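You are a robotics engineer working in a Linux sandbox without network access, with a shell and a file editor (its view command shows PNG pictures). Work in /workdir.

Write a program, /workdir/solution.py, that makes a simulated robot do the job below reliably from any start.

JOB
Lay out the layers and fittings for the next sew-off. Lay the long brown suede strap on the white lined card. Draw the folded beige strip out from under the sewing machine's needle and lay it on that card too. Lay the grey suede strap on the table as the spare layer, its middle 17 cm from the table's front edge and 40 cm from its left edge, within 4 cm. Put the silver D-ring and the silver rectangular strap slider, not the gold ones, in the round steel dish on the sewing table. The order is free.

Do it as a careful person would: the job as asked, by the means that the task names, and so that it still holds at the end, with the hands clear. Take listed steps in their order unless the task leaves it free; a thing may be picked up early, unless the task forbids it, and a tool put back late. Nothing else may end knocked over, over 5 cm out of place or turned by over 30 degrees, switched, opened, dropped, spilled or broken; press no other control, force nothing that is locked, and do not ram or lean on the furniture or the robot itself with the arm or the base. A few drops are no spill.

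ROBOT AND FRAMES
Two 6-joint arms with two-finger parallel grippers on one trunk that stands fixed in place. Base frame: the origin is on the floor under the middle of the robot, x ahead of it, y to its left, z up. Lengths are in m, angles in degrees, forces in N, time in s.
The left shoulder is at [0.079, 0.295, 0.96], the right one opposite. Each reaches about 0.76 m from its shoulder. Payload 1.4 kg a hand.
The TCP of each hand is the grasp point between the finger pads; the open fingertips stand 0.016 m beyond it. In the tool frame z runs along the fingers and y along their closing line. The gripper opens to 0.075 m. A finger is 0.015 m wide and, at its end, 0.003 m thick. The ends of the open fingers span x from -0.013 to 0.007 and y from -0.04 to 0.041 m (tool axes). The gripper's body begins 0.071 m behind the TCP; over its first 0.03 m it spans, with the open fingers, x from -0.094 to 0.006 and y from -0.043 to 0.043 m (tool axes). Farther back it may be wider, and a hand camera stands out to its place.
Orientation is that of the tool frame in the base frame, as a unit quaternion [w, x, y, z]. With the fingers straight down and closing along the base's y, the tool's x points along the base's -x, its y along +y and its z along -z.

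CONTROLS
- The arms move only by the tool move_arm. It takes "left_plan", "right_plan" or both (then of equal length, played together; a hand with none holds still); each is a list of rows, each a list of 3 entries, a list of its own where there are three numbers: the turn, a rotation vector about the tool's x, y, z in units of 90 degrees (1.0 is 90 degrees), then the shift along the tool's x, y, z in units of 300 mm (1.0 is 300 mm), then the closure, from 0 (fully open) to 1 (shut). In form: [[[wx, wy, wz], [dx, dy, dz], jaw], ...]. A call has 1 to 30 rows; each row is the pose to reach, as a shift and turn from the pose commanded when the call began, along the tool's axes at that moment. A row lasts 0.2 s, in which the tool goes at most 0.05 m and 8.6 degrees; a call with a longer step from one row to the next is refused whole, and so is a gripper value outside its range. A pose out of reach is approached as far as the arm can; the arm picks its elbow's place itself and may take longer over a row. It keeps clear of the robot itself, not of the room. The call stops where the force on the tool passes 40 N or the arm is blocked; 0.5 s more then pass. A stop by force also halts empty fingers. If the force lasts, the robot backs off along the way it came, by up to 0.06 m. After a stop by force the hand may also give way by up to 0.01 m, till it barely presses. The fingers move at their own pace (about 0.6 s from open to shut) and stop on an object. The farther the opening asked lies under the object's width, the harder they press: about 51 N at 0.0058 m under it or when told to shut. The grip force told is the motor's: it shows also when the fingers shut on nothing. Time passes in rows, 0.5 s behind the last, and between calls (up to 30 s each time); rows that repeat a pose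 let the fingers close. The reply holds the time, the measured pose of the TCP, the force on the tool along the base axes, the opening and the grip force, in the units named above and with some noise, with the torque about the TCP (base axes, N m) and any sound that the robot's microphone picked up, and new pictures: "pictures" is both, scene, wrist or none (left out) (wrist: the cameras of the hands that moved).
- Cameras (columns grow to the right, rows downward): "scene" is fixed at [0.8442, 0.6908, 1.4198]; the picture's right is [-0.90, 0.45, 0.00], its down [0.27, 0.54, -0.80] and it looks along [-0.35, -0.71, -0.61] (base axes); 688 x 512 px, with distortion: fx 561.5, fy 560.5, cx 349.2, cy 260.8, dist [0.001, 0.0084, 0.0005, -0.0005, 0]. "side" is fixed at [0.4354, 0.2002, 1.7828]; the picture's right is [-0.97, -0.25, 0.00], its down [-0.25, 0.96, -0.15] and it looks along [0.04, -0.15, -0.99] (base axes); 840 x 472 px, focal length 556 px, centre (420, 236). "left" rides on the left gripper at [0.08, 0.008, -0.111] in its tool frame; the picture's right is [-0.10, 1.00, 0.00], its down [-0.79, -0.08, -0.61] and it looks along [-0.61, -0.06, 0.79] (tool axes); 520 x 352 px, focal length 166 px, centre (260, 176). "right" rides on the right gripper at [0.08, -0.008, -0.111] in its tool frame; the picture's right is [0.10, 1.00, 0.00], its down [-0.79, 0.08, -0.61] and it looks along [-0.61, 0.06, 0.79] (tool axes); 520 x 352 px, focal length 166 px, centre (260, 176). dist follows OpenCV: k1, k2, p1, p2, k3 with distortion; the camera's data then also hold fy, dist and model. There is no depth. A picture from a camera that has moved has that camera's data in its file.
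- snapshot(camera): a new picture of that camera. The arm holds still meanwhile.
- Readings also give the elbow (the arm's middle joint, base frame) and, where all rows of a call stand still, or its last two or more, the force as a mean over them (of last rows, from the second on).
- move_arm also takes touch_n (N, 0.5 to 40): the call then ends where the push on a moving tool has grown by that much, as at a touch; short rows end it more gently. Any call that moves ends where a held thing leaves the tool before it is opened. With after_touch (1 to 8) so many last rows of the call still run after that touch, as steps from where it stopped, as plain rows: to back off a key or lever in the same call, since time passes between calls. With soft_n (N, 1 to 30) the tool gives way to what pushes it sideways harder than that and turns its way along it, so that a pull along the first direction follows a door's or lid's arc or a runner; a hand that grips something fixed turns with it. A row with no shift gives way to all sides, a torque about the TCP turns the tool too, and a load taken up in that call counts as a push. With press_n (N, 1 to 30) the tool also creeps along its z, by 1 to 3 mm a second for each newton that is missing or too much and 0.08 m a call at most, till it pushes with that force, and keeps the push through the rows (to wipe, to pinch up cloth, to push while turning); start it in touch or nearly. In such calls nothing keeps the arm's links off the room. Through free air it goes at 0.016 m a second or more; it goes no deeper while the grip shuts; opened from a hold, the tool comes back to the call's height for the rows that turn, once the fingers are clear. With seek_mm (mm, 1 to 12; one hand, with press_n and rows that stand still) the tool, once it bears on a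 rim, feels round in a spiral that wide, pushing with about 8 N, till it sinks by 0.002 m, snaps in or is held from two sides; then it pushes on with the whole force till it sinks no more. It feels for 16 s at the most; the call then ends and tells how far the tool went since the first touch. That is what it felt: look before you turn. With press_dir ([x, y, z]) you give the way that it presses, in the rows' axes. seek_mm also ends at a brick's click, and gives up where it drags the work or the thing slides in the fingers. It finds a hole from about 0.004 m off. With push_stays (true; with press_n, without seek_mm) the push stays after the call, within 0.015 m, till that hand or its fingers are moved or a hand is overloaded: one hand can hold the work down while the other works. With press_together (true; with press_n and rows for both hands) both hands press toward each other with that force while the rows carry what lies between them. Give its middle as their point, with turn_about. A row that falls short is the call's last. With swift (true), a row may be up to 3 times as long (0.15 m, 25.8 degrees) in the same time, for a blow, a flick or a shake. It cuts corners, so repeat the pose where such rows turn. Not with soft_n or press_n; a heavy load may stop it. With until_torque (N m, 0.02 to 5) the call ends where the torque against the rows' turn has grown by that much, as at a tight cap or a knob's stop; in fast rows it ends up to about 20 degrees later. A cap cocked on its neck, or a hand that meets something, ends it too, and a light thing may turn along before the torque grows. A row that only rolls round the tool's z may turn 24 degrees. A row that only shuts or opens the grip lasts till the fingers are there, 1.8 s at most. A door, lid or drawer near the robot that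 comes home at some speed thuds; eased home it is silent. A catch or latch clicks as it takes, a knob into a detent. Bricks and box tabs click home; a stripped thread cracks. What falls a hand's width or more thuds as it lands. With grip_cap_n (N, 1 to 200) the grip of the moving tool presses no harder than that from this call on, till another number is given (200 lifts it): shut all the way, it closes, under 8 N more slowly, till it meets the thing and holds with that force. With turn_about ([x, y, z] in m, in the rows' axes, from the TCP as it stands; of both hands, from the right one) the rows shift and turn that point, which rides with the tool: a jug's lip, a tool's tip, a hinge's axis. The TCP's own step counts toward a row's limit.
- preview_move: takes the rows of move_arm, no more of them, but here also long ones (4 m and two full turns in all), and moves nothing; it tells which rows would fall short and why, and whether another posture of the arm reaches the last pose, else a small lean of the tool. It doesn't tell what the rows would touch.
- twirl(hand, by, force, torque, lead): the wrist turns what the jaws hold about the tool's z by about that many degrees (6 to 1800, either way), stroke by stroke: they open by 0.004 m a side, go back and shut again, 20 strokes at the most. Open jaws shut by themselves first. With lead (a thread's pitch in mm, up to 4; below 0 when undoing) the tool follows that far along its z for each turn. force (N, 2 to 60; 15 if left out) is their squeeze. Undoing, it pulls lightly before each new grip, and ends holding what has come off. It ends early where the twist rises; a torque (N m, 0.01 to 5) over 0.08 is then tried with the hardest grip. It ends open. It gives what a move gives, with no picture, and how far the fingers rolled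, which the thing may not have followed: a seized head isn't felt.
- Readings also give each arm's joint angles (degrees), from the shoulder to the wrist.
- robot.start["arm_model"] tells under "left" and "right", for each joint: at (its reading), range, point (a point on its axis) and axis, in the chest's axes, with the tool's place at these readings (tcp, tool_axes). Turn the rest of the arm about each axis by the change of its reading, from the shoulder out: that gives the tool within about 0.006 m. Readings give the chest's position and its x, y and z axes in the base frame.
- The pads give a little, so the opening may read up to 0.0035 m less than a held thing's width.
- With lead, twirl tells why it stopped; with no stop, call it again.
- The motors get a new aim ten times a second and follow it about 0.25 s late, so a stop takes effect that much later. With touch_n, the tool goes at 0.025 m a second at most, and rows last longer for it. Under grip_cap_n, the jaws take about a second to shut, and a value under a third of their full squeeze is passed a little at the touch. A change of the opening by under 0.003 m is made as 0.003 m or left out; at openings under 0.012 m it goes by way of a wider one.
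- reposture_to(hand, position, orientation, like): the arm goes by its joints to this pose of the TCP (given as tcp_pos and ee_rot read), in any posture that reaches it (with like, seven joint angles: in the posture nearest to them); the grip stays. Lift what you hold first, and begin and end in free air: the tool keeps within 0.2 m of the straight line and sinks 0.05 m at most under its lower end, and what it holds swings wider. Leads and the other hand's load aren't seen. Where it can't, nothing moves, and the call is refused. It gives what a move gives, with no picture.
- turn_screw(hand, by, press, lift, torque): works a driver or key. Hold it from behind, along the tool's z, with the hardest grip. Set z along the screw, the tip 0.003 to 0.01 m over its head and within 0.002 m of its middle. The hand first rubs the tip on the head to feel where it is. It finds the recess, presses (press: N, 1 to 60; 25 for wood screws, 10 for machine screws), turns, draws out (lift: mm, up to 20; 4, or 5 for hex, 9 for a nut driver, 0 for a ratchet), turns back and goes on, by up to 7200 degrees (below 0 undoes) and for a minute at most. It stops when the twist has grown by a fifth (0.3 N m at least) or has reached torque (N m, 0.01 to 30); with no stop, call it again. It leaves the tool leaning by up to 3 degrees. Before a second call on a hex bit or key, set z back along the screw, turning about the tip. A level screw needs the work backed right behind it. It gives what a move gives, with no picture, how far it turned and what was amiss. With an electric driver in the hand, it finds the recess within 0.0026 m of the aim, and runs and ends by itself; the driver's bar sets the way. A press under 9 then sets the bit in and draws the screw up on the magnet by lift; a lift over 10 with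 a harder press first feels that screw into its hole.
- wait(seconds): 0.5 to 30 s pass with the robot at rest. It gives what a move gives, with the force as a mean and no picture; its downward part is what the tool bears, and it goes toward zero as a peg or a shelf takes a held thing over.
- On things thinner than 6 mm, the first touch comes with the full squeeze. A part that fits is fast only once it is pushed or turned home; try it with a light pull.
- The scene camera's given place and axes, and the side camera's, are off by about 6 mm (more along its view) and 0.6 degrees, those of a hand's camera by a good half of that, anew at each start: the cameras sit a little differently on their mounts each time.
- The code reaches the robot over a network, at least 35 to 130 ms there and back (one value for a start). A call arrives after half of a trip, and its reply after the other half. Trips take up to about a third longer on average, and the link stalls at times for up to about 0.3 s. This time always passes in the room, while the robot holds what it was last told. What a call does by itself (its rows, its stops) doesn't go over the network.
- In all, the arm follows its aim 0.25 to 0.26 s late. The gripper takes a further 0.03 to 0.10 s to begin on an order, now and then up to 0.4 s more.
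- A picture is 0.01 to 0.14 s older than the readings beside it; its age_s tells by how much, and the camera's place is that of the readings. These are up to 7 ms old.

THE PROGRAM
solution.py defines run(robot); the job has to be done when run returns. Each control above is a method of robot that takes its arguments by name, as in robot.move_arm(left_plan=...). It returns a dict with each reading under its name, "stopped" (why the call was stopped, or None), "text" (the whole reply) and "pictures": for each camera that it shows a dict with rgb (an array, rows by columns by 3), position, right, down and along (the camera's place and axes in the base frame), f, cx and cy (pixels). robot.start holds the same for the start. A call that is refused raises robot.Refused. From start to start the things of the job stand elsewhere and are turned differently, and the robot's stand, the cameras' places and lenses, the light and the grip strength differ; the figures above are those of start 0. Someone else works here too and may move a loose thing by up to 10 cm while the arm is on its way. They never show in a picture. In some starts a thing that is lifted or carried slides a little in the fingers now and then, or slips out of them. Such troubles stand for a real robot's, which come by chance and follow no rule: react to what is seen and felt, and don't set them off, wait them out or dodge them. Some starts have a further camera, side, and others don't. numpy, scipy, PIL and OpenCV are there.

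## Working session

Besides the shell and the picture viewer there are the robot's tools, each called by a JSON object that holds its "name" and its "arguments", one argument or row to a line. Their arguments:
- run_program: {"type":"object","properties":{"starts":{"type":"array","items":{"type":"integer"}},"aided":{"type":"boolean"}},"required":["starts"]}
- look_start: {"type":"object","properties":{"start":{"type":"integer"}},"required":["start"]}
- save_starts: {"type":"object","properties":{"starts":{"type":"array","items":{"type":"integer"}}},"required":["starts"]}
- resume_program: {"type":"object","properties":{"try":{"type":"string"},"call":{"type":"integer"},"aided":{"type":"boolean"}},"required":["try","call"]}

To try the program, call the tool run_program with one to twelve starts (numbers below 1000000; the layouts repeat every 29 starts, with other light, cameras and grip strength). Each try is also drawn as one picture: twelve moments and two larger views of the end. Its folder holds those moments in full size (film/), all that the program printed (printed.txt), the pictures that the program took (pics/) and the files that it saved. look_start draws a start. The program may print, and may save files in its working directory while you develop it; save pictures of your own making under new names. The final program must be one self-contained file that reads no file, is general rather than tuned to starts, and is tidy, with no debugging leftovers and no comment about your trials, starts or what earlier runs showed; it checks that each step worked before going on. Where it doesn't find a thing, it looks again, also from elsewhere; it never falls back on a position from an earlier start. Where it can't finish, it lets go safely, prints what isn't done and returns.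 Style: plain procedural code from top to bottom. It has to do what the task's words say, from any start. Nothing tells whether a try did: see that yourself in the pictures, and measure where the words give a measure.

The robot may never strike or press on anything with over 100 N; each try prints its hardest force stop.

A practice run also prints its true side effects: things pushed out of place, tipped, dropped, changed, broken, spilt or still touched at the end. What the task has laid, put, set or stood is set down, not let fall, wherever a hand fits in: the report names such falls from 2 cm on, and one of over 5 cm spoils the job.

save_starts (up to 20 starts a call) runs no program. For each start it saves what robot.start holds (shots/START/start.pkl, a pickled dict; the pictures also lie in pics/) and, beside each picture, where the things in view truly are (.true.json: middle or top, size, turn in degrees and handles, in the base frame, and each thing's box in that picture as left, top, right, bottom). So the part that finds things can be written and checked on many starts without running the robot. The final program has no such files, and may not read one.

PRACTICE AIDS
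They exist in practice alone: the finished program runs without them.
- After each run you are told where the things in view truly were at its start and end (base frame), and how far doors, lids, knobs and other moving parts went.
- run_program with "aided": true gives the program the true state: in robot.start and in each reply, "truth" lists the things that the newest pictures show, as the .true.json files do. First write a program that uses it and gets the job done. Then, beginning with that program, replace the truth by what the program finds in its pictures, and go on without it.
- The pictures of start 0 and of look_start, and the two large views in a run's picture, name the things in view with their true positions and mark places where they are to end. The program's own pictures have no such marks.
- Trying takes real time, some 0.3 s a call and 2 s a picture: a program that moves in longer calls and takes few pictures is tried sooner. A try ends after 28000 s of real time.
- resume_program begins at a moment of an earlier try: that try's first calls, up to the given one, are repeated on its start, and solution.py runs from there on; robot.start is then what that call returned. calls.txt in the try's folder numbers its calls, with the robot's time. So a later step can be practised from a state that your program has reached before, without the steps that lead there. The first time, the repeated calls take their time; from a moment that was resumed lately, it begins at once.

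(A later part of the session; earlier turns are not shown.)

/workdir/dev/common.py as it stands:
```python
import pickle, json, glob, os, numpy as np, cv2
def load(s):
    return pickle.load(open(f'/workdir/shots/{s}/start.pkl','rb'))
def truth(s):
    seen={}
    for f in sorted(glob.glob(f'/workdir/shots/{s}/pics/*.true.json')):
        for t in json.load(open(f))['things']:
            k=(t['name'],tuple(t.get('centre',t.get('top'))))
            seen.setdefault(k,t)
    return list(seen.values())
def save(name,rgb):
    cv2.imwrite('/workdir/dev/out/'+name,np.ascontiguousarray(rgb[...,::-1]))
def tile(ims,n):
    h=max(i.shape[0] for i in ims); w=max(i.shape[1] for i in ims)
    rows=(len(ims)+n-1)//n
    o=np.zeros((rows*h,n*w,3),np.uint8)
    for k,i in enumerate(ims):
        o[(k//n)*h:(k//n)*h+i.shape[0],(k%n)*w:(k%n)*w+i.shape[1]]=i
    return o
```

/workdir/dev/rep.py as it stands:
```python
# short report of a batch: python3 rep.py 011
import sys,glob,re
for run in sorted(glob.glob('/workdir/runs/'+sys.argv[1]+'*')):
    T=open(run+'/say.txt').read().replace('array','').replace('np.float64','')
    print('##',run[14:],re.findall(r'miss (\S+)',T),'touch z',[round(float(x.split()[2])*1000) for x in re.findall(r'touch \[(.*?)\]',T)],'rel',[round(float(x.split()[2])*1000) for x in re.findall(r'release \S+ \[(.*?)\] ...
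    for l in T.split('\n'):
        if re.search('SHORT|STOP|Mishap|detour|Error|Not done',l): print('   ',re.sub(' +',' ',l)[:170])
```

{"name": "run_program", "arguments": {
  "starts": [104,91,89,93,94,92]
}}

```text
start 104: the program ran to its end; ended at 424 s after 271 calls; force stops 0; side effects: none; picture: runs/014_start104/film.png
truly, at the start (base frame, m): suede strap middle [0.55, 0.21, 0.761], its own corners [[0.474, 0.227, 0.763], [0.477, 0.182, 0.761], [0.626, 0.193, 0.761], [0.623, 0.238, 0.763]], 100% lying open; job card middle [0.596, 0.042, 0.76], turned -41.0 degrees; folded suede strip middle [0.802, -0.05, 0.83], its own corners [[0.857, -0.031, 0.859], [0.857, -0.069, 0.859], [0.855, -0.069, 0.861], [0.855, -0.032, 0.861]], 45% lying open; suede strap middle [0.531, 0.399, 0.761], its own corners [[0.458, 0.427, 0.763], [0.454, 0.382, 0.761], [0.603, 0.37, 0.761], [0.607, 0.415, 0.763]], 100% lying open; sewing table front top [0.51, -0.15, 0.76], turned -90.0 degrees; D-ring middle [0.43, 0.025, 0.762], turned -10.0 degrees; fittings dish middle [0.599, -0.299, 0.781], turned -163.0 degrees; strap slider middle [0.611, -0.103, 0.762], turned 113.0 degrees; zigzag slider middle [0.751, -0.15, 1.001], slid to 0.0 (shut 0.0, open 0.036)
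truly, at the end (base frame, m): suede strap middle [0.614, 0.063, 0.767], its own corners [[0.576, 0.13, 0.761], [0.545, 0.098, 0.761], [0.654, -0.003, 0.767], [0.684, 0.03, 0.77]], 100% lying open; job card middle [0.606, 0.037, 0.76], turned -36.0 degrees; folded suede strip middle [0.575, 0.047, 0.773], its own corners [[0.633, 0.051, 0.803], [0.623, 0.015, 0.797], [0.615, -0.002, 0.796], [0.628, 0.032, 0.806]], 54% lying open; suede strap middle [0.542, 0.218, 0.767], its own corners [[0.468, 0.241, 0.761], [0.468, 0.196, 0.761], [0.616, 0.195, 0.77], [0.616, 0.239, 0.77]], 99% lying open; sewing table front top [0.51, -0.15, 0.76], turned -90.0 degrees; D-ring middle [0.597, -0.276, 0.776], turned -15.0 degrees; fittings dish middle [0.599, -0.299, 0.781], turned -163.0 degrees; strap slider middle [0.596, -0.323, 0.776], turned 119.0 degrees
truly, parts that move: zigzag slider slides from 0 (shut) to 36 (open) mm: 0 at the start, 0 to 0 on the way, 0 at the end; leather clip jaw turns from 0 (shut) to 28 (open) degrees: -0 at the start, -0 to -0 on the way, -0 at the end; slide plate slides from 0 (shut) to 50 (open) mm: 0 at the start, 0 to 0 on the way, 0 at the end; thread tension dial turns from 0 (shut) to 240 (open) degrees: -0 at the start, -0 to -0 on the way, 0 at the end; needle bar slides from -24 (shut) to 10 (open) mm: -0 at the start, -0 to -0 on the way, -0 at the end; presser foot slides from 0 (shut) to 12 (open) mm: 11.4 at the start, 11.4 to 11.7 on the way, 11.7 at the end; thread take-up lever turns from -25 (shut) to 60 (open) degrees: 0 at the start, 0 to 0 on the way, 0 at the end; foot pressure knob turns from 0 (shut) to 180 (open) degrees: 90 at the start, 90 to 90 on the way, 90 at the end
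Mishap: the fingers met something beside the brown strap.
All is laid out.

start 91: the program ran to its end; ended at 341 s after 220 calls; force stops 0; side effects: none; picture: runs/014_start91/film.png
truly, at the start (base frame, m): suede strap middle [0.55, 0.26, 0.761], its own corners [[0.474, 0.277, 0.763], [0.477, 0.232, 0.761], [0.626, 0.243, 0.761], [0.623, 0.288, 0.763]], 100% lying open; job card middle [0.605, 0.054, 0.76], turned 111.0 degrees; folded suede strip middle [0.802, 0.0, 0.83], its own corners [[0.857, 0.019, 0.859], [0.857, -0.019, 0.859], [0.855, -0.019, 0.861], [0.855, 0.018, 0.861]], 45% lying open; suede strap middle [0.531, 0.449, 0.761], its own corners [[0.458, 0.477, 0.763], [0.454, 0.432, 0.761], [0.603, 0.42, 0.761], [0.607, 0.465, 0.763]], 100% lying open; sewing table front top [0.51, -0.1, 0.76], turned -90.0 degrees; D-ring middle [0.395, -0.188, 0.762], turned -82.0 degrees; fittings dish middle [0.582, -0.149, 0.781], turned -3.0 degrees; strap slider middle [0.51, -0.043, 0.762], turned 164.0 degrees
truly, at the end (base frame, m): suede strap middle [0.636, 0.057, 0.765], its own corners [[0.629, 0.134, 0.763], [0.588, 0.118, 0.761], [0.644, -0.021, 0.765], [0.685, -0.004, 0.768]], 100% lying open; job card middle [0.606, 0.054, 0.76], turned 110.0 degrees; folded suede strip middle [0.6, 0.054, 0.772], its own corners [[0.648, 0.024, 0.804], [0.62, -0.001, 0.799], [0.615, -0.002, 0.799], [0.644, 0.022, 0.804]], 48% lying open; suede strap middle [0.547, 0.26, 0.764], its own corners [[0.472, 0.282, 0.762], [0.473, 0.237, 0.761], [0.622, 0.238, 0.767], [0.622, 0.283, 0.766]], 100% lying open; sewing table front top [0.51, -0.1, 0.76], turned -90.0 degrees; D-ring middle [0.577, -0.127, 0.776], turned -85.0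 degrees; fittings dish middle [0.582, -0.149, 0.781], turned -3.0 degrees; strap slider middle [0.583, -0.171, 0.776], turned 165.0 degrees
truly, parts that move: slide plate slides from 0 (shut) to 50 (open) mm: 0 at the start, 0 to 0 on the way, 0 at the end; presser foot thumb screw turns from 0 (shut) to 90 (open) degrees: 0 at the start, 0 to 0 on the way, 0 at the end; needle bar slides from -24 (shut) to 10 (open) mm: -0 at the start, -0 to -0 on the way, -0 at the end; presser foot slides from 0 (shut) to 12 (open) mm: 11.4 at the start, 11.4 to 11.7 on the way, 11.7 at the end; thread tension dial turns from 0 (shut) to 240 (open) degrees: -0 at the start, -0 to -0 on the way, 0 at the end; leather clip jaw turns from 0 (shut) to 28 (open) degrees: -0 at the start, -0 to -0 on the way, -0 at the end; zigzag slider slides from 0 (shut) to 36 (open) mm: 0 at the start, 0 to 0 on the way, 0 at the end; foot pressure knob turns from 0 (shut) to 180 (open) degrees: 90 at the start, 90 to 90 on the way, 90 at the end
All is laid out.

start 89: the program ran to its end; ended at 321 s after 217 calls; force stops 0; side effects: none; picture: runs/014_start89/film.png
truly, at the start (base frame, m): suede strap middle [0.55, 0.21, 0.761], its own corners [[0.474, 0.227, 0.763], [0.477, 0.182, 0.761], [0.626, 0.193, 0.761], [0.623, 0.238, 0.763]], 100% lying open; job card middle [0.621, 0.034, 0.76], turned -164.0 degrees; folded suede strip middle [0.802, -0.05, 0.83], its own corners [[0.857, -0.031, 0.859], [0.857, -0.069, 0.859], [0.855, -0.069, 0.861], [0.855, -0.032, 0.861]], 45% lying open; suede strap middle [0.531, 0.399, 0.761], its own corners [[0.458, 0.427, 0.763], [0.454, 0.382, 0.761], [0.603, 0.37, 0.761], [0.607, 0.415, 0.763]], 100% lying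 open; sewing table front top [0.51, -0.15, 0.76], turned -90.0 degrees; D-ring middle [0.41, -0.103, 0.762], turned -141.0 degrees; fittings dish middle [0.506, -0.243, 0.781], turned -89.0 degrees; strap slider middle [0.486, 0.089, 0.762], turned 118.0 degrees; zigzag slider middle [0.751, -0.15, 1.001], slid to 0.0 (shut 0.0, open 0.036)
truly, at the end (base frame, m): suede strap middle [0.634, 0.06, 0.767], its own corners [[0.561, 0.033, 0.764], [0.588, -0.002, 0.761], [0.707, 0.089, 0.765], [0.678, 0.124, 0.77]], 100% lying open; job card middle [0.625, 0.035, 0.76], turned -164.0 degrees; folded suede strip middle [0.623, 0.012, 0.772], its own corners [[0.672, 0.042, 0.803], [0.682, 0.007, 0.796], [0.681, 0.0, 0.797], [0.673, 0.036, 0.803]], 49% lying open; suede strap middle [0.545, 0.215, 0.774], its own corners [[0.48, 0.243, 0.792], [0.478, 0.198, 0.795], [0.615, 0.189, 0.779], [0.618, 0.233, 0.777]], 92% lying open; sewing table front top [0.51, -0.15, 0.76], turned -90.0 degrees; D-ring middle [0.512, -0.218, 0.776], turned -134.0 degrees; fittings dish middle [0.506, -0.243, 0.781], turned -89.0 degrees; strap slider middle [0.507, -0.263, 0.776], turned 119.0 degrees
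truly, parts that move: zigzag slider slides from 0 (shut) to 36 (open) mm: 0 at the start, 0 to 0 on the way, 0 at the end; leather clip jaw turns from 0 (shut) to 28 (open) degrees: -0 at the start, -0 to -0 on the way, -0 at the end; slide plate slides from 0 (shut) to 50 (open) mm: 0 at the start, 0 to 0 on the way, 0 at the end; thread tension dial turns from 0 (shut) to 240 (open) degrees: -0 at the start, -0 to -0 on the way, 0 at the end; needle bar slides from -24 (shut) to 10 (open) mm: -0 at the start, -0 to -0 on the way, -0 at the end; presser foot thumb screw turns from 0 (shut) to 90 (open) degrees: 0 at the start, 0 to 0 on the way, 0 at the end; presser foot slides from 0 (shut) to 12 (open) mm: 11.4 at the start, 11.4 to 11.7 on the way, 11.7 at the end; stitch length dial turns from 0 (shut) to 250 (open) degrees: 200 at the start, 200 to 200 on the way, 200 at the end
All is laid out.

start 93: the program ran to its end; ended at 335 s after 222 calls; force stops 0; side effects: none; picture: runs/014_start93/film.png
truly, at the start (base frame, m): suede strap middle [0.5, 0.21, 0.761], its own corners [[0.424, 0.227, 0.763], [0.427, 0.182, 0.761], [0.576, 0.193, 0.761], [0.573, 0.238, 0.763]], 100% lying open; job card middle [0.519, 0.113, 0.76], turned 152.0 degrees; folded suede strip middle [0.752, -0.049, 0.83], its own corners [[0.807, -0.031, 0.859], [0.807, -0.068, 0.859], [0.805, -0.069, 0.861], [0.805, -0.031, 0.861]], 45% lying open; suede strap middle [0.48, 0.399, 0.761], its own corners [[0.408, 0.427, 0.763], [0.404, 0.382, 0.761], [0.553, 0.371, 0.761], [0.557, 0.415, 0.763]], 100% lying open; sewing table front top [0.46, -0.15, 0.76], turned -90.0 degrees; D-ring middle [0.366, 0.043, 0.762], turned 4.0 degrees; fittings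 dish middle [0.412, -0.192, 0.781], turned 70.0 degrees; strap slider middle [0.508, 0.003, 0.762], turned -147.0 degrees; doubled suede offcut middle [0.673, 0.225, 0.762], its own corners [[0.729, 0.252, 0.761], [0.733, 0.208, 0.761], [0.724, 0.209, 0.762], [0.719, 0.253, 0.762]], 55% lying open; doubled suede offcut middle [0.678, 0.295, 0.762], its own corners [[0.74, 0.332, 0.761], [0.75, 0.293, 0.761], [0.739, 0.287, 0.762], [0.731, 0.326, 0.762]], 56% lying open; doubled suede offcut middle [0.689, 0.149, 0.762], its own corners [[0.735, 0.198, 0.761], [0.754, 0.161, 0.761], [0.749, 0.155, 0.762], [0.73, 0.193, 0.762]], 55% lying open; zigzag slider middle [0.701, -0.15, 1.001], slid to 0.0 (shut 0.0, open 0.036); thread tension dial middle [0.71, -0.088, 0.926], turned to -0.0 degrees (shut 0.0, open 240.0)
truly, at the end (base frame, m): suede strap middle [0.528, 0.129, 0.767], its own corners [[0.472, 0.184, 0.762], [0.452, 0.144, 0.761], [0.583, 0.075, 0.768], [0.604, 0.113, 0.769]], 99% lying open; job card middle [0.522, 0.113, 0.76], turned 151.0 degrees; folded suede strip middle [0.505, 0.096, 0.772], its own corners [[0.558, 0.077, 0.802], [0.538, 0.046, 0.795], [0.538, 0.048, 0.799], [0.558, 0.079, 0.805]], 45% lying open; suede strap middle [0.495, 0.218, 0.765], its own corners [[0.421, 0.24, 0.762], [0.421, 0.195, 0.762], [0.57, 0.196, 0.768], [0.57, 0.241, 0.768]], 100% lying open; sewing table front top [0.46, -0.15, 0.76], turned -90.0 degrees; D-ring middle [0.411, -0.171, 0.776], turned -15.0 degrees; fittings dish middle [0.412, -0.192, 0.781], turned 70.0 degrees; strap slider middle [0.417, -0.214, 0.776], turned -150.0 degrees; stitch length dial middle [0.702, -0.272, 0.972], turned to 200.0 degrees (shut 0.0, open 250.0)
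truly, parts that move: zigzag slider slides from 0 (shut) to 36 (open) mm: 0 at the start, 0 to 0 on the way, 0 at the end; thread tension dial turns from 0 (shut) to 240 (open) degrees: -0 at the start, -0 to -0 on the way, 0 at the end; stitch length dial turns from 0 (shut) to 250 (open) degrees: 200 at the start, 200 to 200 on the way, 200 at the end; leather clip jaw turns from 0 (shut) to 28 (open) degrees: -0 at the start, -0 to -0 on the way, -0 at the end; slide plate slides from 0 (shut) to 50 (open) mm: 0 at the start, 0 to 0 on the way, 0 at the end; presser foot slides from 0 (shut) to 12 (open) mm: 11.4 at the start, 11.4 to 11.7 on the way, 11.7 at the end; thread take-up lever turns from -25 (shut) to 60 (open) degrees: 0 at the start, 0 to 0 on the way, 0 at the end; foot pressure knob turns from 0 (shut) to 180 (open) degrees: 90 at the start, 90 to 90 on the way, 90 at the end
All is laid out.

start 94: the program ran to its end; ended at 377 s after 239 calls; force stops 0; side effects: none; picture: runs/014_start94/film.png
truly, at the start (base frame, m): suede strap middle [0.17, 0.467, 0.761], its own corners [[0.104, 0.425, 0.763], [0.138, 0.396, 0.761], [0.236, 0.509, 0.761], [0.201, 0.538, 0.763]], 100% lying open; job card middle [0.26, 0.304, 0.76], turned -73.0 degrees; folded suede strip middle [0.532, 0.462, 0.83], its own corners [[0.557, 0.514, 0.859], [0.584, 0.487, 0.859], [0.583, 0.485, 0.861], [0.556, 0.512, 0.861]], 45% lying open; suede strap middle [0.022, 0.587, 0.761], its own corners [[-0.049, 0.555, 0.763], [-0.02, 0.521, 0.761], [0.094, 0.618, 0.761], [0.065, 0.652, 0.763]], 100% lying open; sewing table front top [0.396, 0.184, 0.76], turned -45.0 degrees; D-ring middle [0.303, 0.142, 0.762], turned -114.0 degrees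; fittings dish middle [0.468, 0.028, 0.781], turned 30.0 degrees; strap slider middle [0.398, 0.258, 0.762], turned -62.0 degrees; thread tension dial middle [0.529, 0.405, 0.926], turned to -0.0 degrees (shut 0.0, open 240.0); foot pressure knob middle [0.535, 0.466, 1.054], turned to 90.0 degrees (shut 0.0, open 180.0); doubled suede offcut middle [0.346, 0.557, 0.762], its own corners [[0.344, 0.624, 0.761], [0.384, 0.612, 0.761], [0.385, 0.604, 0.762], [0.345, 0.617, 0.762]], 55% lying open; needle bar middle [0.531, 0.458, 0.884], slid to -0.0 (shut -0.024, open 0.01); doubled suede offcut middle [0.282, 0.6, 0.762], its own corners [[0.301, 0.658, 0.761], [0.336, 0.63, 0.761], [0.329, 0.624, 0.762], [0.294, 0.652, 0.762]], 55% lying open; slide plate middle [0.498, 0.49, 0.821], slid to 0.0 (shut 0.0, open 0.05); presser foot middle [0.535, 0.467, 0.863], slid to 0.0114 (shut 0.0, open 0.012); zigzag slider middle [0.566, 0.354, 1.001], slid to 0.0 (shut 0.0, open 0.036)
truly, at the end (base frame, m): suede strap middle [0.227, 0.284, 0.768], its own corners [[0.257, 0.355, 0.761], [0.213, 0.36, 0.761], [0.198, 0.213, 0.768], [0.24, 0.208, 0.772]], 95% lying open; job card middle [0.255, 0.292, 0.76], turned -73.0 degrees; folded suede strip middle [0.249, 0.3, 0.777], its own corners [[0.254, 0.241, 0.797], [0.223, 0.254, 0.813], [0.237, 0.248, 0.813], [0.267, 0.239, 0.794]], 47% lying open; suede strap middle [0.162, 0.471, 0.767], its own corners [[0.094, 0.434, 0.762], [0.126, 0.402, 0.761], [0.23, 0.507, 0.77], [0.199, 0.539, 0.77]], 98% lying open; sewing table front top [0.396, 0.184, 0.76], turned -45.0 degrees; D-ring middle [0.446, 0.043, 0.776], turned -120.0 degrees; fittings dish middle [0.468, 0.028, 0.781], turned 30.0 degrees; strap slider middle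 [0.483, 0.006, 0.776], turned -76.0 degrees; foot pressure knob middle [0.535, 0.466, 1.054], turned to 90.0 degrees (shut 0.0, open 180.0); thread tension dial middle [0.529, 0.405, 0.926], turned to 0.0 degrees (shut 0.0, open 240.0); needle bar middle [0.531, 0.458, 0.884], slid to -0.0 (shut -0.024, open 0.01); doubled suede offcut middle [0.346, 0.557, 0.762], its own corners [[0.344, 0.624, 0.761], [0.384, 0.612, 0.761], [0.385, 0.604, 0.762], [0.345, 0.617, 0.762]], 55% lying open; slide plate middle [0.498, 0.49, 0.821], slid to 0.0 (shut 0.0, open 0.05); presser foot thumb screw middle [0.53, 0.477, 0.86], turned to 0.0 degrees (shut 0.0, open 90.0); presser foot middle [0.535, 0.467, 0.863], slid to 0.0117 (shut 0.0, open 0.012); doubled suede offcut middle [0.282, 0.6, 0.762], its own corners [[0.301, 0.658, 0.761], [0.336, 0.63, 0.761], [0.329, 0.624, 0.762], [0.294, 0.652, 0.762]], 55% lying open
truly, parts that move: thread tension dial turns from 0 (shut) to 240 (open) degrees: -0 at the start, -0 to -0 on the way, 0 at the end; foot pressure knob turns from 0 (shut) to 180 (open) degrees: 90 at the start, 90 to 90 on the way, 90 at the end; needle bar slides from -24 (shut) to 10 (open) mm: -0 at the start, -0 to -0 on the way, -0 at the end; slide plate slides from 0 (shut) to 50 (open) mm: 0 at the start, 0 to 0 on the way, 0 at the end; presser foot slides from 0 (shut) to 12 (open) mm: 11.4 at the start, 11.4 to 11.7 on the way, 11.7 at the end; zigzag slider slides from 0 (shut) to 36 (open) mm: 0 at the start, 0 to 0 on the way, 0 at the end; presser foot thumb screw turns from 0 (shut) to 90 (open) degrees: 0 at the start, 0 to 0 on the way, 0 at the end; stitch length dial turns from 0 (shut) to 250 (open) degrees: 200 at the start, 200 to 200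 on the way, 200 at the end
Mishap: no hand can get at the grey strap.
All is laid out.

start 92: the program ran to its end; ended at 330 s after 218 calls; force stops 0; side effects: none; picture: runs/014_start92/film.png
truly, at the start (base frame, m): suede strap middle [0.5, 0.16, 0.761], its own corners [[0.424, 0.177, 0.763], [0.427, 0.132, 0.761], [0.576, 0.143, 0.761], [0.573, 0.188, 0.763]], 100% lying open; job card middle [0.423, -0.004, 0.76], turned -26.0 degrees; folded suede strip middle [0.752, -0.1, 0.83], its own corners [[0.807, -0.081, 0.859], [0.807, -0.119, 0.859], [0.805, -0.119, 0.861], [0.805, -0.082, 0.861]], 45% lying open; suede strap middle [0.481, 0.349, 0.761], its own corners [[0.408, 0.377, 0.763], [0.404, 0.332, 0.761], [0.553, 0.32, 0.761], [0.557, 0.365, 0.763]], 100% lying open; sewing table front top [0.46, -0.2, 0.76], turned -90.0 degrees; D-ring middle [0.363, -0.288, 0.762], turned 147.0 degrees; fittings dish middle [0.49, -0.307, 0.781], turned -156.0 degrees; strap slider middle [0.466, -0.13, 0.762], turned 25.0 degrees; zigzag slider middle [0.701, -0.2, 1.001], slid to 0.0 (shut 0.0, open 0.036); stitch length dial middle [0.702, -0.322, 0.972], turned to 200.0 degrees (shut 0.0, open 250.0); thread tension dial middle [0.71, -0.138, 0.926], turned to -0.0 degrees (shut 0.0, open 240.0); reverse button middle [0.705, -0.322, 0.917], slid to -0.0 (shut 0.0, open 0.007); drop feed knob middle [0.693, -0.305, 0.832], turned to 0.0 degrees (shut 0.0, open 90.0); power switch middle [0.705, -0.332, 0.882], slid to 0.02 (shut 0.0, open 0.02); bobbin winder latch middle [0.729, -0.324, 1.051], slid to 0.0 (shut 0.0, open 0.008); doubled suede offcut middle [0.673, 0.175, 0.762], its own corners [[0.729, 0.202, 0.761], [0.733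, 0.158, 0.761], [0.724, 0.159, 0.762], [0.719, 0.203, 0.762]], 55% lying open
truly, at the end (base frame, m): suede strap middle [0.445, 0.004, 0.767], its own corners [[0.392, 0.061, 0.762], [0.369, 0.022, 0.761], [0.499, -0.052, 0.767], [0.52, -0.013, 0.77]], 100% lying open; job card middle [0.43, -0.001, 0.76], turned -27.0 degrees; folded suede strip middle [0.415, -0.003, 0.775], its own corners [[0.468, -0.009, 0.811], [0.459, -0.043, 0.797], [0.454, -0.052, 0.795], [0.465, -0.02, 0.811]], 47% lying open; suede strap middle [0.501, 0.164, 0.767], its own corners [[0.426, 0.183, 0.762], [0.428, 0.138, 0.761], [0.576, 0.144, 0.771], [0.574, 0.188, 0.77]], 99% lying open; sewing table front top [0.46, -0.2, 0.76], turned -90.0 degrees; D-ring middle [0.503, -0.234, 0.776], turned 151.0 degrees; fittings dish middle [0.502, -0.257, 0.781], turned -157.0 degrees; strap slider middle [0.508, -0.278, 0.776], turned 15.0 degrees; stitch length dial middle [0.702, -0.322, 0.972], turned to 200.0 degrees (shut 0.0, open 250.0); reverse button middle [0.705, -0.322, 0.917], slid to -0.0 (shut 0.0, open 0.007); power switch middle [0.705, -0.332, 0.882], slid to 0.02 (shut 0.0, open 0.02)
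truly, parts that move: zigzag slider slides from 0 (shut) to 36 (open) mm: 0 at the start, 0 to 0 on the way, 0 at the end; stitch length dial turns from 0 (shut) to 250 (open) degrees: 200 at the start, 200 to 200 on the way, 200 at the end; thread tension dial turns from 0 (shut) to 240 (open) degrees: -0 at the start, -0 to -0 on the way, 0 at the end; reverse button slides from 0 (shut) to 7 (open) mm: -0 at the start, -0 to -0 on the way, -0 at the end; drop feed knob turns from 0 (shut) to 90 (open) degrees: 0 at the start, 0 to 0 on the way, 0 at the end; power switch slides from 0 (shut) to 20 (open) mm: 20 at the start, 20 to 20 on the way, 20 at the end; bobbin winder latch slides from 0 (shut) to 8 (open) mm: 0 at the start, 0 to 0 on the way, 0 at the end; leather clip jaw turns from 0 (shut) to 28 (open) degrees: -0 at the start, -0 to -0 on the way, -0 at the end
All is laid out.
```

```bash
cd /workdir/dev; python3 rep.py 014
```

```text
## 014_start104 ['0.46'] touch z [5, 3, 4, 5, 6, 7, 4, 4, 2, 0, 10] rel [5, 8, 22, 12, 6] gap [24.0, 34.8, 2.9, 3.6, 38.4]
    262 PRINT Mishap: the fingers met something beside the brown strap.
## 014_start89 ['0.4'] touch z [2, 2, 6, 4, 5, 6, 3, 5, 2, -6] rel [5, 6, 18, 12, -4] gap [29.9, 34.7, 3.2, 3.4, 38.2]
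## 014_start91 ['0.41'] touch z [2, 4, 3, 2, 5, 7, 4, 4, 3, -3] rel [7, 8, 14, 11, -2] gap [30.1, 29.8, 6.5, 6.2, 34.4]
## 014_start92 ['0.46'] touch z [1, -2, -1, -2, 2, 2, 1, 3, -1, 2] rel [1, 0, 8, 13, 6] gap [24.0, 34.8, 3.5, 3.1, 36.7]
## 014_start93 ['0.4'] touch z [-2, -4, -5, -3, 6, 7, 5, 6, -6, -1] rel [-1, -1, 16, 11, 6] gap [23.9, 29.8, 2.8, 6.2, 36.8]
## 014_start94 ['0.36'] touch z [0, 1, -1, 4, 4, 0, 8, 2, 0, -4] rel [2, 12, 6, 9, 0] gap [24.0, 29.7, 2.9, 4.4, 36.7]
    120 detour [0. 0. 0.09]
    137 PRINT Mishap: no hand can get at the grey strap.
```

View /workdir/runs/014_start89/film.png

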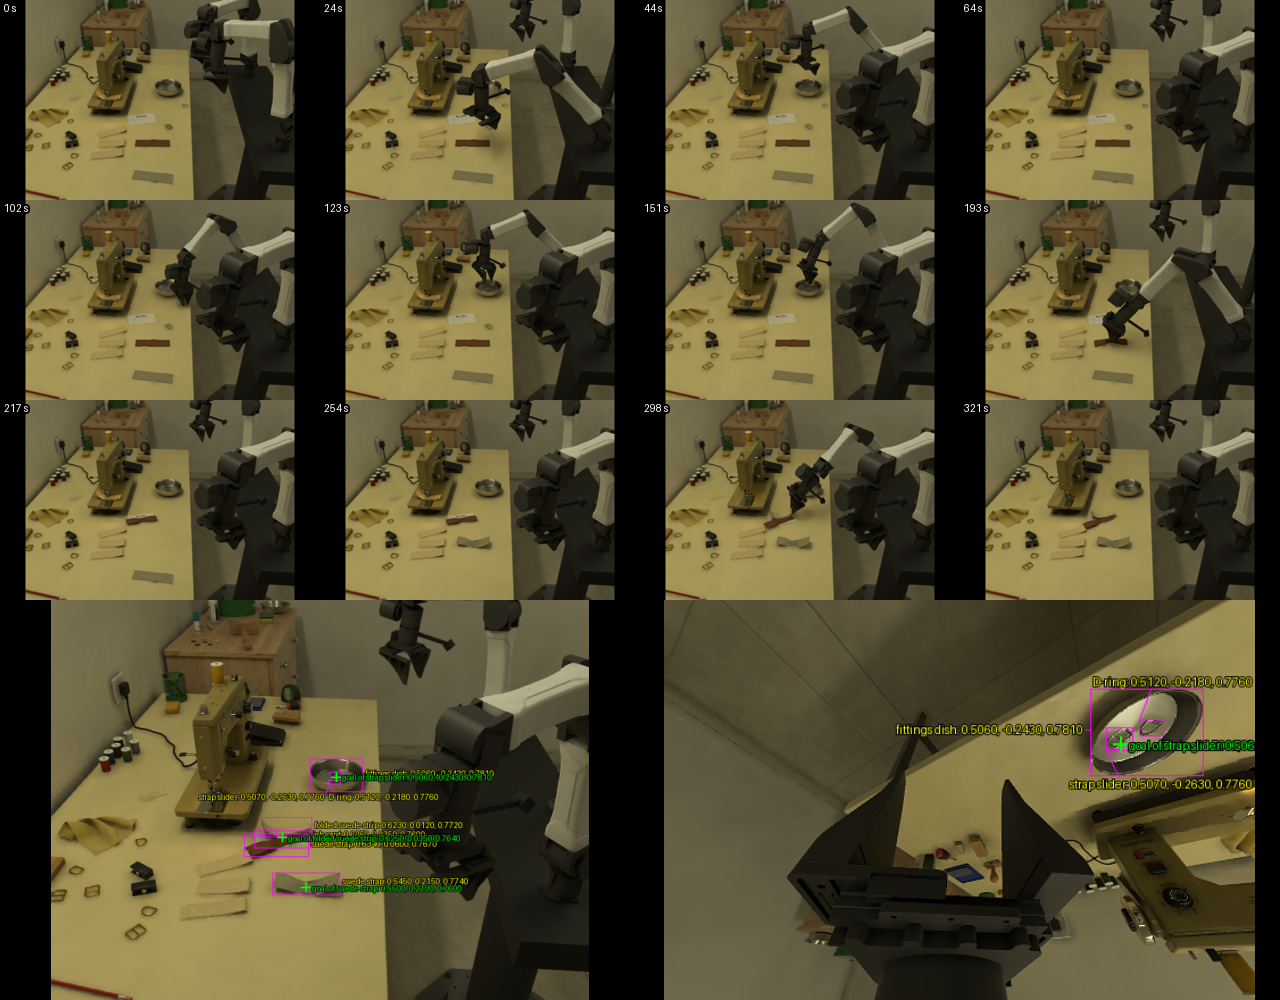

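```bash
cd /workdir/dev; sed -n '/===== brown/,$p' ../runs/014_start91/say.txt | sed 's/array//g; s/np.float64//g' | cut -c1-150; echo; sed -n '/===== brown/,$p' ../runs/014_start104/say.txt | sed 's/array//g; s/np.float64//g' | cut -c1-150
```

```text
108 ===== brown strap
108 pinch brown strap left cost 0.7 tilt 40 offset 0.000 None
112   find left brown strap (([0.55 , 0.26 , 0.081]), 0.92)
112 pinch brown strap left cost 0.7 tilt 40 offset 0.000 None
120 touch [ 0.0029 -0.0002  0.005 ] 2
121 gap 0.0065 8.7 [0.0088 0.0006 0.0046]
123   find side card (([0.602, 0.056, 1.931]), 0.91)
123 lay cost 0.1 tilt 40 heading 290
126   find left card (([0.602, 0.056, 1.931]), 0.43)
135 touch [ 0.0031 -0.0016  0.007 ] 2
136 release 0.0062 [ 0.0033 -0.0007  0.0139]
140   find scene brown strap (([0.618, 0.062, 1.862]), 0.84)
140   find scene card (([0.602, 0.056, 1.931]), 0.66)
140 ===== grey strap
140 pinch grey strap left cost 0.0 tilt 5 offset 0.000 None
144   find left grey strap (([ 0.527,  0.449, -0.076]), 0.92)
144 pinch grey strap left cost 0.0 tilt 5 offset 0.000 None
153 touch [0.002  0.0001 0.0044] 2
154 gap 0.0062 17.9 [ 0.0022 -0.0027  0.0057]
155 lay cost 0.0 tilt 5 heading 0
166 touch [ 0.0015 -0.0002  0.0045] 2
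167 release 0.0062 [ 0.0021 -0.0003  0.0107]
171   find scene grey strap (([ 0.543,  0.26 , -0.023]), 0.85)
171 ===== beige strip
172 strip end scene [0.7343 0.0036 0.0027] 0.7692100212312448 [ 0.36  -0.661]
172 pinch beige strip left cost 3.6 tilt 68 offset -0.050 -0.34633881435034336
184 touch [ 0.0012 -0.0006  0.003 ] 2
185 gap 0.0344 3.8 [ 0.0034 -0.      0.0052]
189   find side card (([0.602, 0.056, 1.931]), 0.17)
190   find scene card (([0.602, 0.056, 1.931]), 0.65)
190 lay cost 1.3 tilt 45 heading 290
193   find left card (([0.602, 0.056, 1.931]), 0.55)
210 touch [-0.001   0.     -0.0033] 0
211 release 0.0344 [-0.0003 -0.0001 -0.0023]
215   find scene beige strip (([0.611, 0.068, 2.123]), 0.62)
215   find scene card (([0.602, 0.056, 1.931]), 0.49)
215 ===== final
216   find scene beige strip (([0.611, 0.069, 2.149]), 0.66)
216   find scene brown strap (([0.632, 0.056, 1.914]), 0.88)
216   find scene card (([0.602, 0.056, 1.931]), 0.5)
217   find scene grey strap (([ 0.543,  0.262, -0.023]), 0.84)
220   find right dish (([ 0.578, -0.147, -0.05 ]), 0.72)
220   in dish D-ring (([ 0.576, -0.123,  4.82 ]), 0.69)
220   find right dish (([ 0.578, -0.147, -0.05 ]), 0.72)
220   in dish strap slider (([ 0.582, -0.167,  2.83 ]), 0.67)
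221 PRINT All is laid out.
221 cpu 40 real 779

109 ===== brown strap
109 pinch brown strap left cost 0.2 tilt 25 offset 0.000 None
113   find left brown strap (([0.553, 0.21 , 0.077]), 0.91)
113 pinch brown strap left cost 0.2 tilt 25 offset 0.000 None
120 touch [ 0.0011 -0.      0.006 ] 2
121 gap 0.0029 54.2 [ 0.0052 -0.0008  0.0057]
123   find side card (([0.597, 0.043, 2.425]), 0.91)
123 lay cost 0.1 tilt 25 heading 318
126   find left card (([0.597, 0.043, 2.425]), 0.47)
131 touch [ 0.0006 -0.001   0.0071] 2
132 release 0.0029 [ 0.0055 -0.0021  0.0223]
136   find scene brown strap (([0.609, 0.063, 2.485]), 0.74)
136   find scene card (([0.597, 0.043, 2.425]), 0.69)
136 ===== grey strap
136 pinch grey strap left cost 0.0 tilt 5 offset 0.000 None
140   find left grey strap (([ 0.533,  0.401, -0.081]), 0.92)
140 pinch grey strap left cost 0.0 tilt 5 offset 0.000 None
149 touch [ 0.0024 -0.0003  0.0041] 2
150 gap 0.0036 15.7 [ 0.0036 -0.002   0.0045]
151 lay cost 0.0 tilt 5 heading 0
160 touch [-0.0005 -0.0001  0.0038] 2
163 release 0.0034 [-0.0014 -0.      0.0118]
167   find scene grey strap (([0.544, 0.223, 0.024]), 0.68)
167 ===== beige strip
168 strip end scene [ 0.7378 -0.0489 -0.002 ] 0.7581149366761998 [ 0.361 -0.667]
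168 pinch beige strip right cost 3.8 tilt 66 offset -0.050 0.08522993778658572
180 touch [ 0.0021 -0.0005  0.0024] 2
181 gap 0.0384 3.8 [0.0004 0.0012 0.002 ]
185   find side card (([0.597, 0.043, 2.425]), 0.68)
185 lay cost 3.0 tilt 45 heading 333
188   find right card (([0.597, 0.043, 2.425]), 0.65)
209 touch [0.0031 0.0014 0.0003] 1
210 release 0.0034 [0.0049 0.0031 0.0062]
214   find scene beige strip (([0.594, 0.034, 2.878]), 0.74)
214   find scene card (([0.597, 0.043, 2.425]), 0.54)
214 ===== final
215   find scene beige strip (([0.598, 0.036, 2.93 ]), 0.69)
215   find scene brown strap (([0.629, 0.061, 2.459]), 0.74)
215   find scene card (([0.597, 0.043, 2.425]), 0.54)
216   find side beige strip (([0.602, 0.045, 2.904]), 0.85)
216   find side brown strap (([0.629, 0.059, 2.38 ]), 0.77)
216   find side card (([0.597, 0.043, 2.425]), 0.51)
220   find left beige strip (([0.602, 0.039, 2.825]), 0.78)
220   find left brown strap (([0.629, 0.059, 2.354]), 0.65)
220   find left card (([0.597, 0.043, 2.425]), 0.54)
223   find left beige strip (([0.592, 0.035, 2.773]), 0.69)
223   find left brown strap (([0.629, 0.059, 2.354]), 0.6)
223   find left card (([0.597, 0.043, 2.425]), 0.54)
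226   find left beige strip (([0.605, 0.046, 2.852]), 0.76)
226   find left brown strap (([0.629, 0.059, 2.38 ]), 0.69)
226   find left card (([0.597, 0.043, 2.425]), 0.54)
228   find scene grey strap (([0.542, 0.223, 0.024]), 0.68)
232   find right dish (([ 0.597, -0.301, -0.081]), 0.74)
232   in dish D-ring (([ 0.598, -0.277,  6.072]), 0.81)
232   find right dish (([ 0.597, -0.301, -0.081]), 0.74)
232   in dish strap slider (([ 0.597, -0.325,  2.092]), 0.77)
232 ===== brown strap
232 pinch brown strap left cost 4.6 tilt 29 offset -0.000 None
236   find left brown strap (([0.631, 0.053, 2.38 ]), 0.73)
238   find scene brown strap (([0.631, 0.061, 2.459]), 0.74)
238   find scene card (([0.597, 0.043, 2.425]), 0.54)
239   find side brown strap (([0.629, 0.059, 2.38 ]), 0.76)
239   find side card (([0.597, 0.043, 2.425]), 0.51)
242   find left brown strap (([0.627, 0.057, 2.354]), 0.66)
242   find left card (([0.597, 0.043, 2.425]), 0.56)
245   find left brown strap (([0.629, 0.059, 2.38 ]), 0.65)
245   find left card (([0.597, 0.043, 2.425]), 0.56)
248   find left brown strap (([0.631, 0.057, 2.38 ]), 0.77)
248   find left card (([0.597, 0.043, 2.425]), 0.52)
248 ===== brown strap
248 pinch brown strap left cost 4.6 tilt 29 offset -0.000 None
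253   find left brown strap (([0.631, 0.055, 2.38 ]), 0.72)
253 pinch brown strap left cost 4.7 tilt 29 offset -0.000 None
262 touch [ 0.0046 -0.0026  0.0102] 4
262 PRINT Mishap: the fingers met something beside the brown strap.
266   find scene brown strap (([0.617, 0.065, 2.459]), 0.75)
266   find scene card (([0.597, 0.043, 2.425]), 0.55)
266 ===== final
267   find scene beige strip (([0.577, 0.037, 2.825]), 0.65)
267   find scene brown strap (([0.615, 0.065, 2.459]), 0.72)
267   find scene card (([0.597, 0.043, 2.425]), 0.55)
268   find scene grey strap (([0.544, 0.223, 0.024]), 0.67)
271   find right dish (([ 0.597, -0.301, -0.081]), 0.73)
271   in dish D-ring (([ 0.598, -0.277,  6.019]), 0.82)
271   find right dish (([ 0.597, -0.301, -0.081]), 0.73)
271   in dish strap slider (([ 0.596, -0.325,  2.092]), 0.72)
272 PRINT All is laid out.
272 cpu 49 real 1011
```

```bash
cd /workdir/dev; sed -n '/===== brown/,$p' ../runs/014_start89/say.txt | sed 's/array//g; s/np.float64//g' | cut -c1-150; cat zz.py; cat calls.py; cat t_see.py
```

```text
108 ===== brown strap
108 pinch brown strap left cost 0.5 tilt 35 offset 0.000 None
112   find left brown strap (([0.548, 0.208, 0.076]), 0.92)
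112 pinch brown strap left cost 0.5 tilt 35 offset 0.000 None
119 touch [-0.0019  0.0011  0.0051] 2
120 gap 0.0032 19.4 [ 0.01   -0.0025  0.0056]
122   find side card (([0.618, 0.033, 0.274]), 0.94)
122 lay cost 0.0 tilt 35 heading 15
125   find left card (([0.618, 0.033, 0.274]), 0.37)
134 touch [ 0.0037 -0.001   0.0055] 2
135 release 0.0032 [ 0.0049 -0.0001  0.0179]
139   find scene brown strap (([0.616, 0.044, 0.311]), 0.75)
139   find scene card (([0.618, 0.033, 0.274]), 0.56)
139 ===== grey strap
139 pinch grey strap left cost 0.0 tilt 5 offset 0.000 None
143   find left grey strap (([ 0.529,  0.398, -0.081]), 0.93)
143 pinch grey strap left cost 0.0 tilt 5 offset 0.000 None
150 touch [ 0.0012 -0.0002  0.003 ] 2
151 gap 0.0034 59.9 [0.0063 0.0018 0.0055]
152 lay cost 0.0 tilt 5 heading 0
162 touch [ 0.0028 -0.0004  0.0049] 2
163 release 0.0032 [0.003  0.0009 0.0121]
167   find scene grey strap (([ 0.545,  0.208, -0.134]), 0.65)
167 ===== beige strip
168 strip end scene [ 0.7343 -0.0506 -0.0027] 0.6734061457864471 [ 0.361 -0.666]
168 pinch beige strip right cost 2.2 tilt 66 offset -0.053 0.08456816653379769
180 touch [0.0019 0.0007 0.0022] 2
181 gap 0.0382 3.0 [0.0024 0.0005 0.002 ]
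185   find side card (([0.618, 0.033, 0.274]), 0.6)
185 lay cost 1.1 tilt 45 heading 15
188   find right card (([0.618, 0.033, 0.274]), 0.33)
206 touch [ 0.0004 -0.0008 -0.006 ] 0
207 release 0.035 [ 0.0005  0.0018 -0.0039]
211   find scene beige strip (([0.623, 0.035, 0.076]), 0.54)
211   find scene card (([0.618, 0.033, 0.274]), 0.52)
211 ===== final
212   find scene beige strip (([0.619, 0.033, 0.233]), 0.6)
212   find scene brown strap (([0.63 , 0.054, 0.626]), 0.79)
212   find scene card (([0.618, 0.033, 0.274]), 0.52)
213   find scene grey strap (([0.545, 0.208, 3.008]), 0.65)
217   find right dish (([ 0.507, -0.243,  0.05 ]), 0.9)
217   in dish D-ring (([ 0.507, -0.219,  3.95 ]), 0.75)
217   find right dish (([ 0.507, -0.243,  0.05 ]), 0.9)
217   in dish strap slider (([ 0.502, -0.264,  2.092]), 0.66)
218 PRINT All is laid out.
218 cpu 39 real 744
# zz.py RUN:idx ... [crop x0,y0,x1,y1]  zoomed crops of hand pictures
import sys; sys.path.insert(0,'/workdir/dev')
from common import *
ims=[]; box=(180,90,340,210); k=3; cache={}; cols=3
for a in sys.argv[1:]:
    if a.startswith('box='): box=tuple(map(int,a[4:].split(','))); continue
    if a.startswith('k='): k=float(a[2:]); continue
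    if a.startswith('cols='): cols=int(a[5:]); continue
    run,idx=a.split(':')
    if run not in cache: cache[run]=pickle.load(open(glob.glob('/workdir/runs/'+run+'*')[0]+'/log.pkl','rb'))
    L=cache[run]
    for i in map(int,idx.split(',')):
        while L[i][0]!='snapshot': i+=1
        (c,p),=L[i][2]['pictures'].items()
        im=np.clip(p['rgb'][box[1]:box[3],box[0]:box[2]]*1.35,0,255).astype(np.uint8)
        im=cv2.resize(im,None,fx=k,fy=k,interpolation=cv2.INTER_CUBIC)
        cv2.putText(im,'%s %d %s'%(run[-2:],i,c),(5,18),0,0.6,(255,255,255),2); ims.append(im)
save('a.png',tile(ims,cols))
from t_see import *
run=glob.glob('/workdir/runs/'+sys.argv[1]+'*')[0]; L=pickle.load(open(run+'/log.pkl','rb'))
np.set_printoptions(suppress=True,linewidth=200)
prev=L[0][2]; W=None
for i,(n,k,r,snap) in enumerate(L):
    if snap: W=snap
    if n=='move_arm':
        h='left' if 'left_plan' in k else 'right'; rows=k[h+'_plan']
        if int(sys.argv[2])<=i<=int(sys.argv[3]):
            _,R=read_pose({'reading':prev},h); d=R@np.array(rows[-1][1])*300
            W['reading']=r; tip,tool=pose_of(W,h)
            print(i,h[0],len(rows),'cmd',d.round(1),'got',((np.array(r[h+'_tcp_pos'])-prev[h+'_tcp_pos'])*1000).round(1),'tip',(tip*1000).round(1),'F',r[h+'_force'],'gap',r[h+'_finger_gap'],r[h+'_finger_force'],{a:b for a,b in k.items() if 'plan' not in a},(r['stopped'] or '')[:70])
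        prev=r
import sys,time
sys.path.insert(0,'/workdir/dev')
from common import *
from geo import tabletf
for _f in ('p1_base.py','p2_see.py','p3_cal.py','p4_move.py','p5_plan.py','p6_job.py'): exec(compile(open('/workdir/dev/'+_f).read(),_f,'exec'))
def say(*a): pass
def mkworld(d,s=None):
    w={'reading':d,'arms':{h:read_arm(d,h) for h in HANDS},'camera errors':{'scene':np.zeros(6),'side':np.zeros(6)}}
    if s is not None:
        T=tabletf(s); o=T([-0.01,0.76,0]); v=T([1,0,0])-T([0,0,0]); w['table']=np.array([o[0],o[1],np.arctan2(v[1],v[0])])
    return w
def places(s):
    T=tabletf(s); o={}
    for t in truth(s):
        n={'job card':CARD,'D-ring':RING,'strap slider':SLIDER,'fittings dish':DISH}.get(t['name'])
        if n: o[n]=np.array([*t['centre'][:2],t['yaw']*DEG])
        if t['name']=='suede strap':
            c=np.array(t['own_corners']); v=c[2]-c[1]
            o[BROWN if np.linalg.norm(T([0.16,0.36,0.76])-t['centre'])<0.03 else GREY]=np.array([*t['centre'][:2],np.arctan2(v[1],v[0])])
    return o
if __name__=='__main__':
  for s in range(int(sys.argv[1]),int(sys.argv[2])):
    d=load(s); w=mkworld(d,s); tr=places(s)
    for cam in sys.argv[3:]:
        t0=time.time(); p=develop(w,cam,d['pictures'][cam])
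        f={n:find_sheet(w,p,n) for n in (CARD,BROWN,GREY)}; f[DISH]=find_dish(w,p); f.update(find_fittings(w,p))
        out=[]
        for n in (CARD,BROWN,GREY,DISH,RING,SLIDER):
            if n not in f: out.append('   --------   '); continue
            e=f[n]['place']-tr[n]; dd=np.linalg.norm(e[:2])*1000
            out.append('%.2f%s%3d/%3d'%(f[n]['score'],'!!' if dd>45 else '  ',dd,0 if n==DISH else wrap(e[2],2*np.pi if n==RING else np.pi)/DEG))
        print('%2d %5s'%(s,cam),' |'.join(out),'%.1f'%(time.time()-t0))
def getlog(run):
    run=glob.glob('/workdir/runs/'+run+'*')[0]; return pickle.load(open(run+'/log.pkl','rb'))
def at(L,i):
    """world and developed picture at snapshot call i"""
    w=pickle.loads(pickle.dumps(L[i][3])); w['reading']=[l[2] for l in L[:i] if 'left_tcp_pos' in l[2]][-1]
    (c,sh),=L[i][2]['pictures'].items()
    return w,develop(w,c,sh)
def showview(v):
    c=v['colours']; return (np.clip(np.stack([c[...,0]*0.7+0.6,c[...,1]*2+0.4,c[...,2]*3+0.4],-1),0,1)*255*v['seen'][...,None]).astype(np.uint8)
def showev(e,k=1):
    return np.repeat((np.clip(e*k,-1,1)*127+128).astype(np.uint8)[...,None],3,-1)
```

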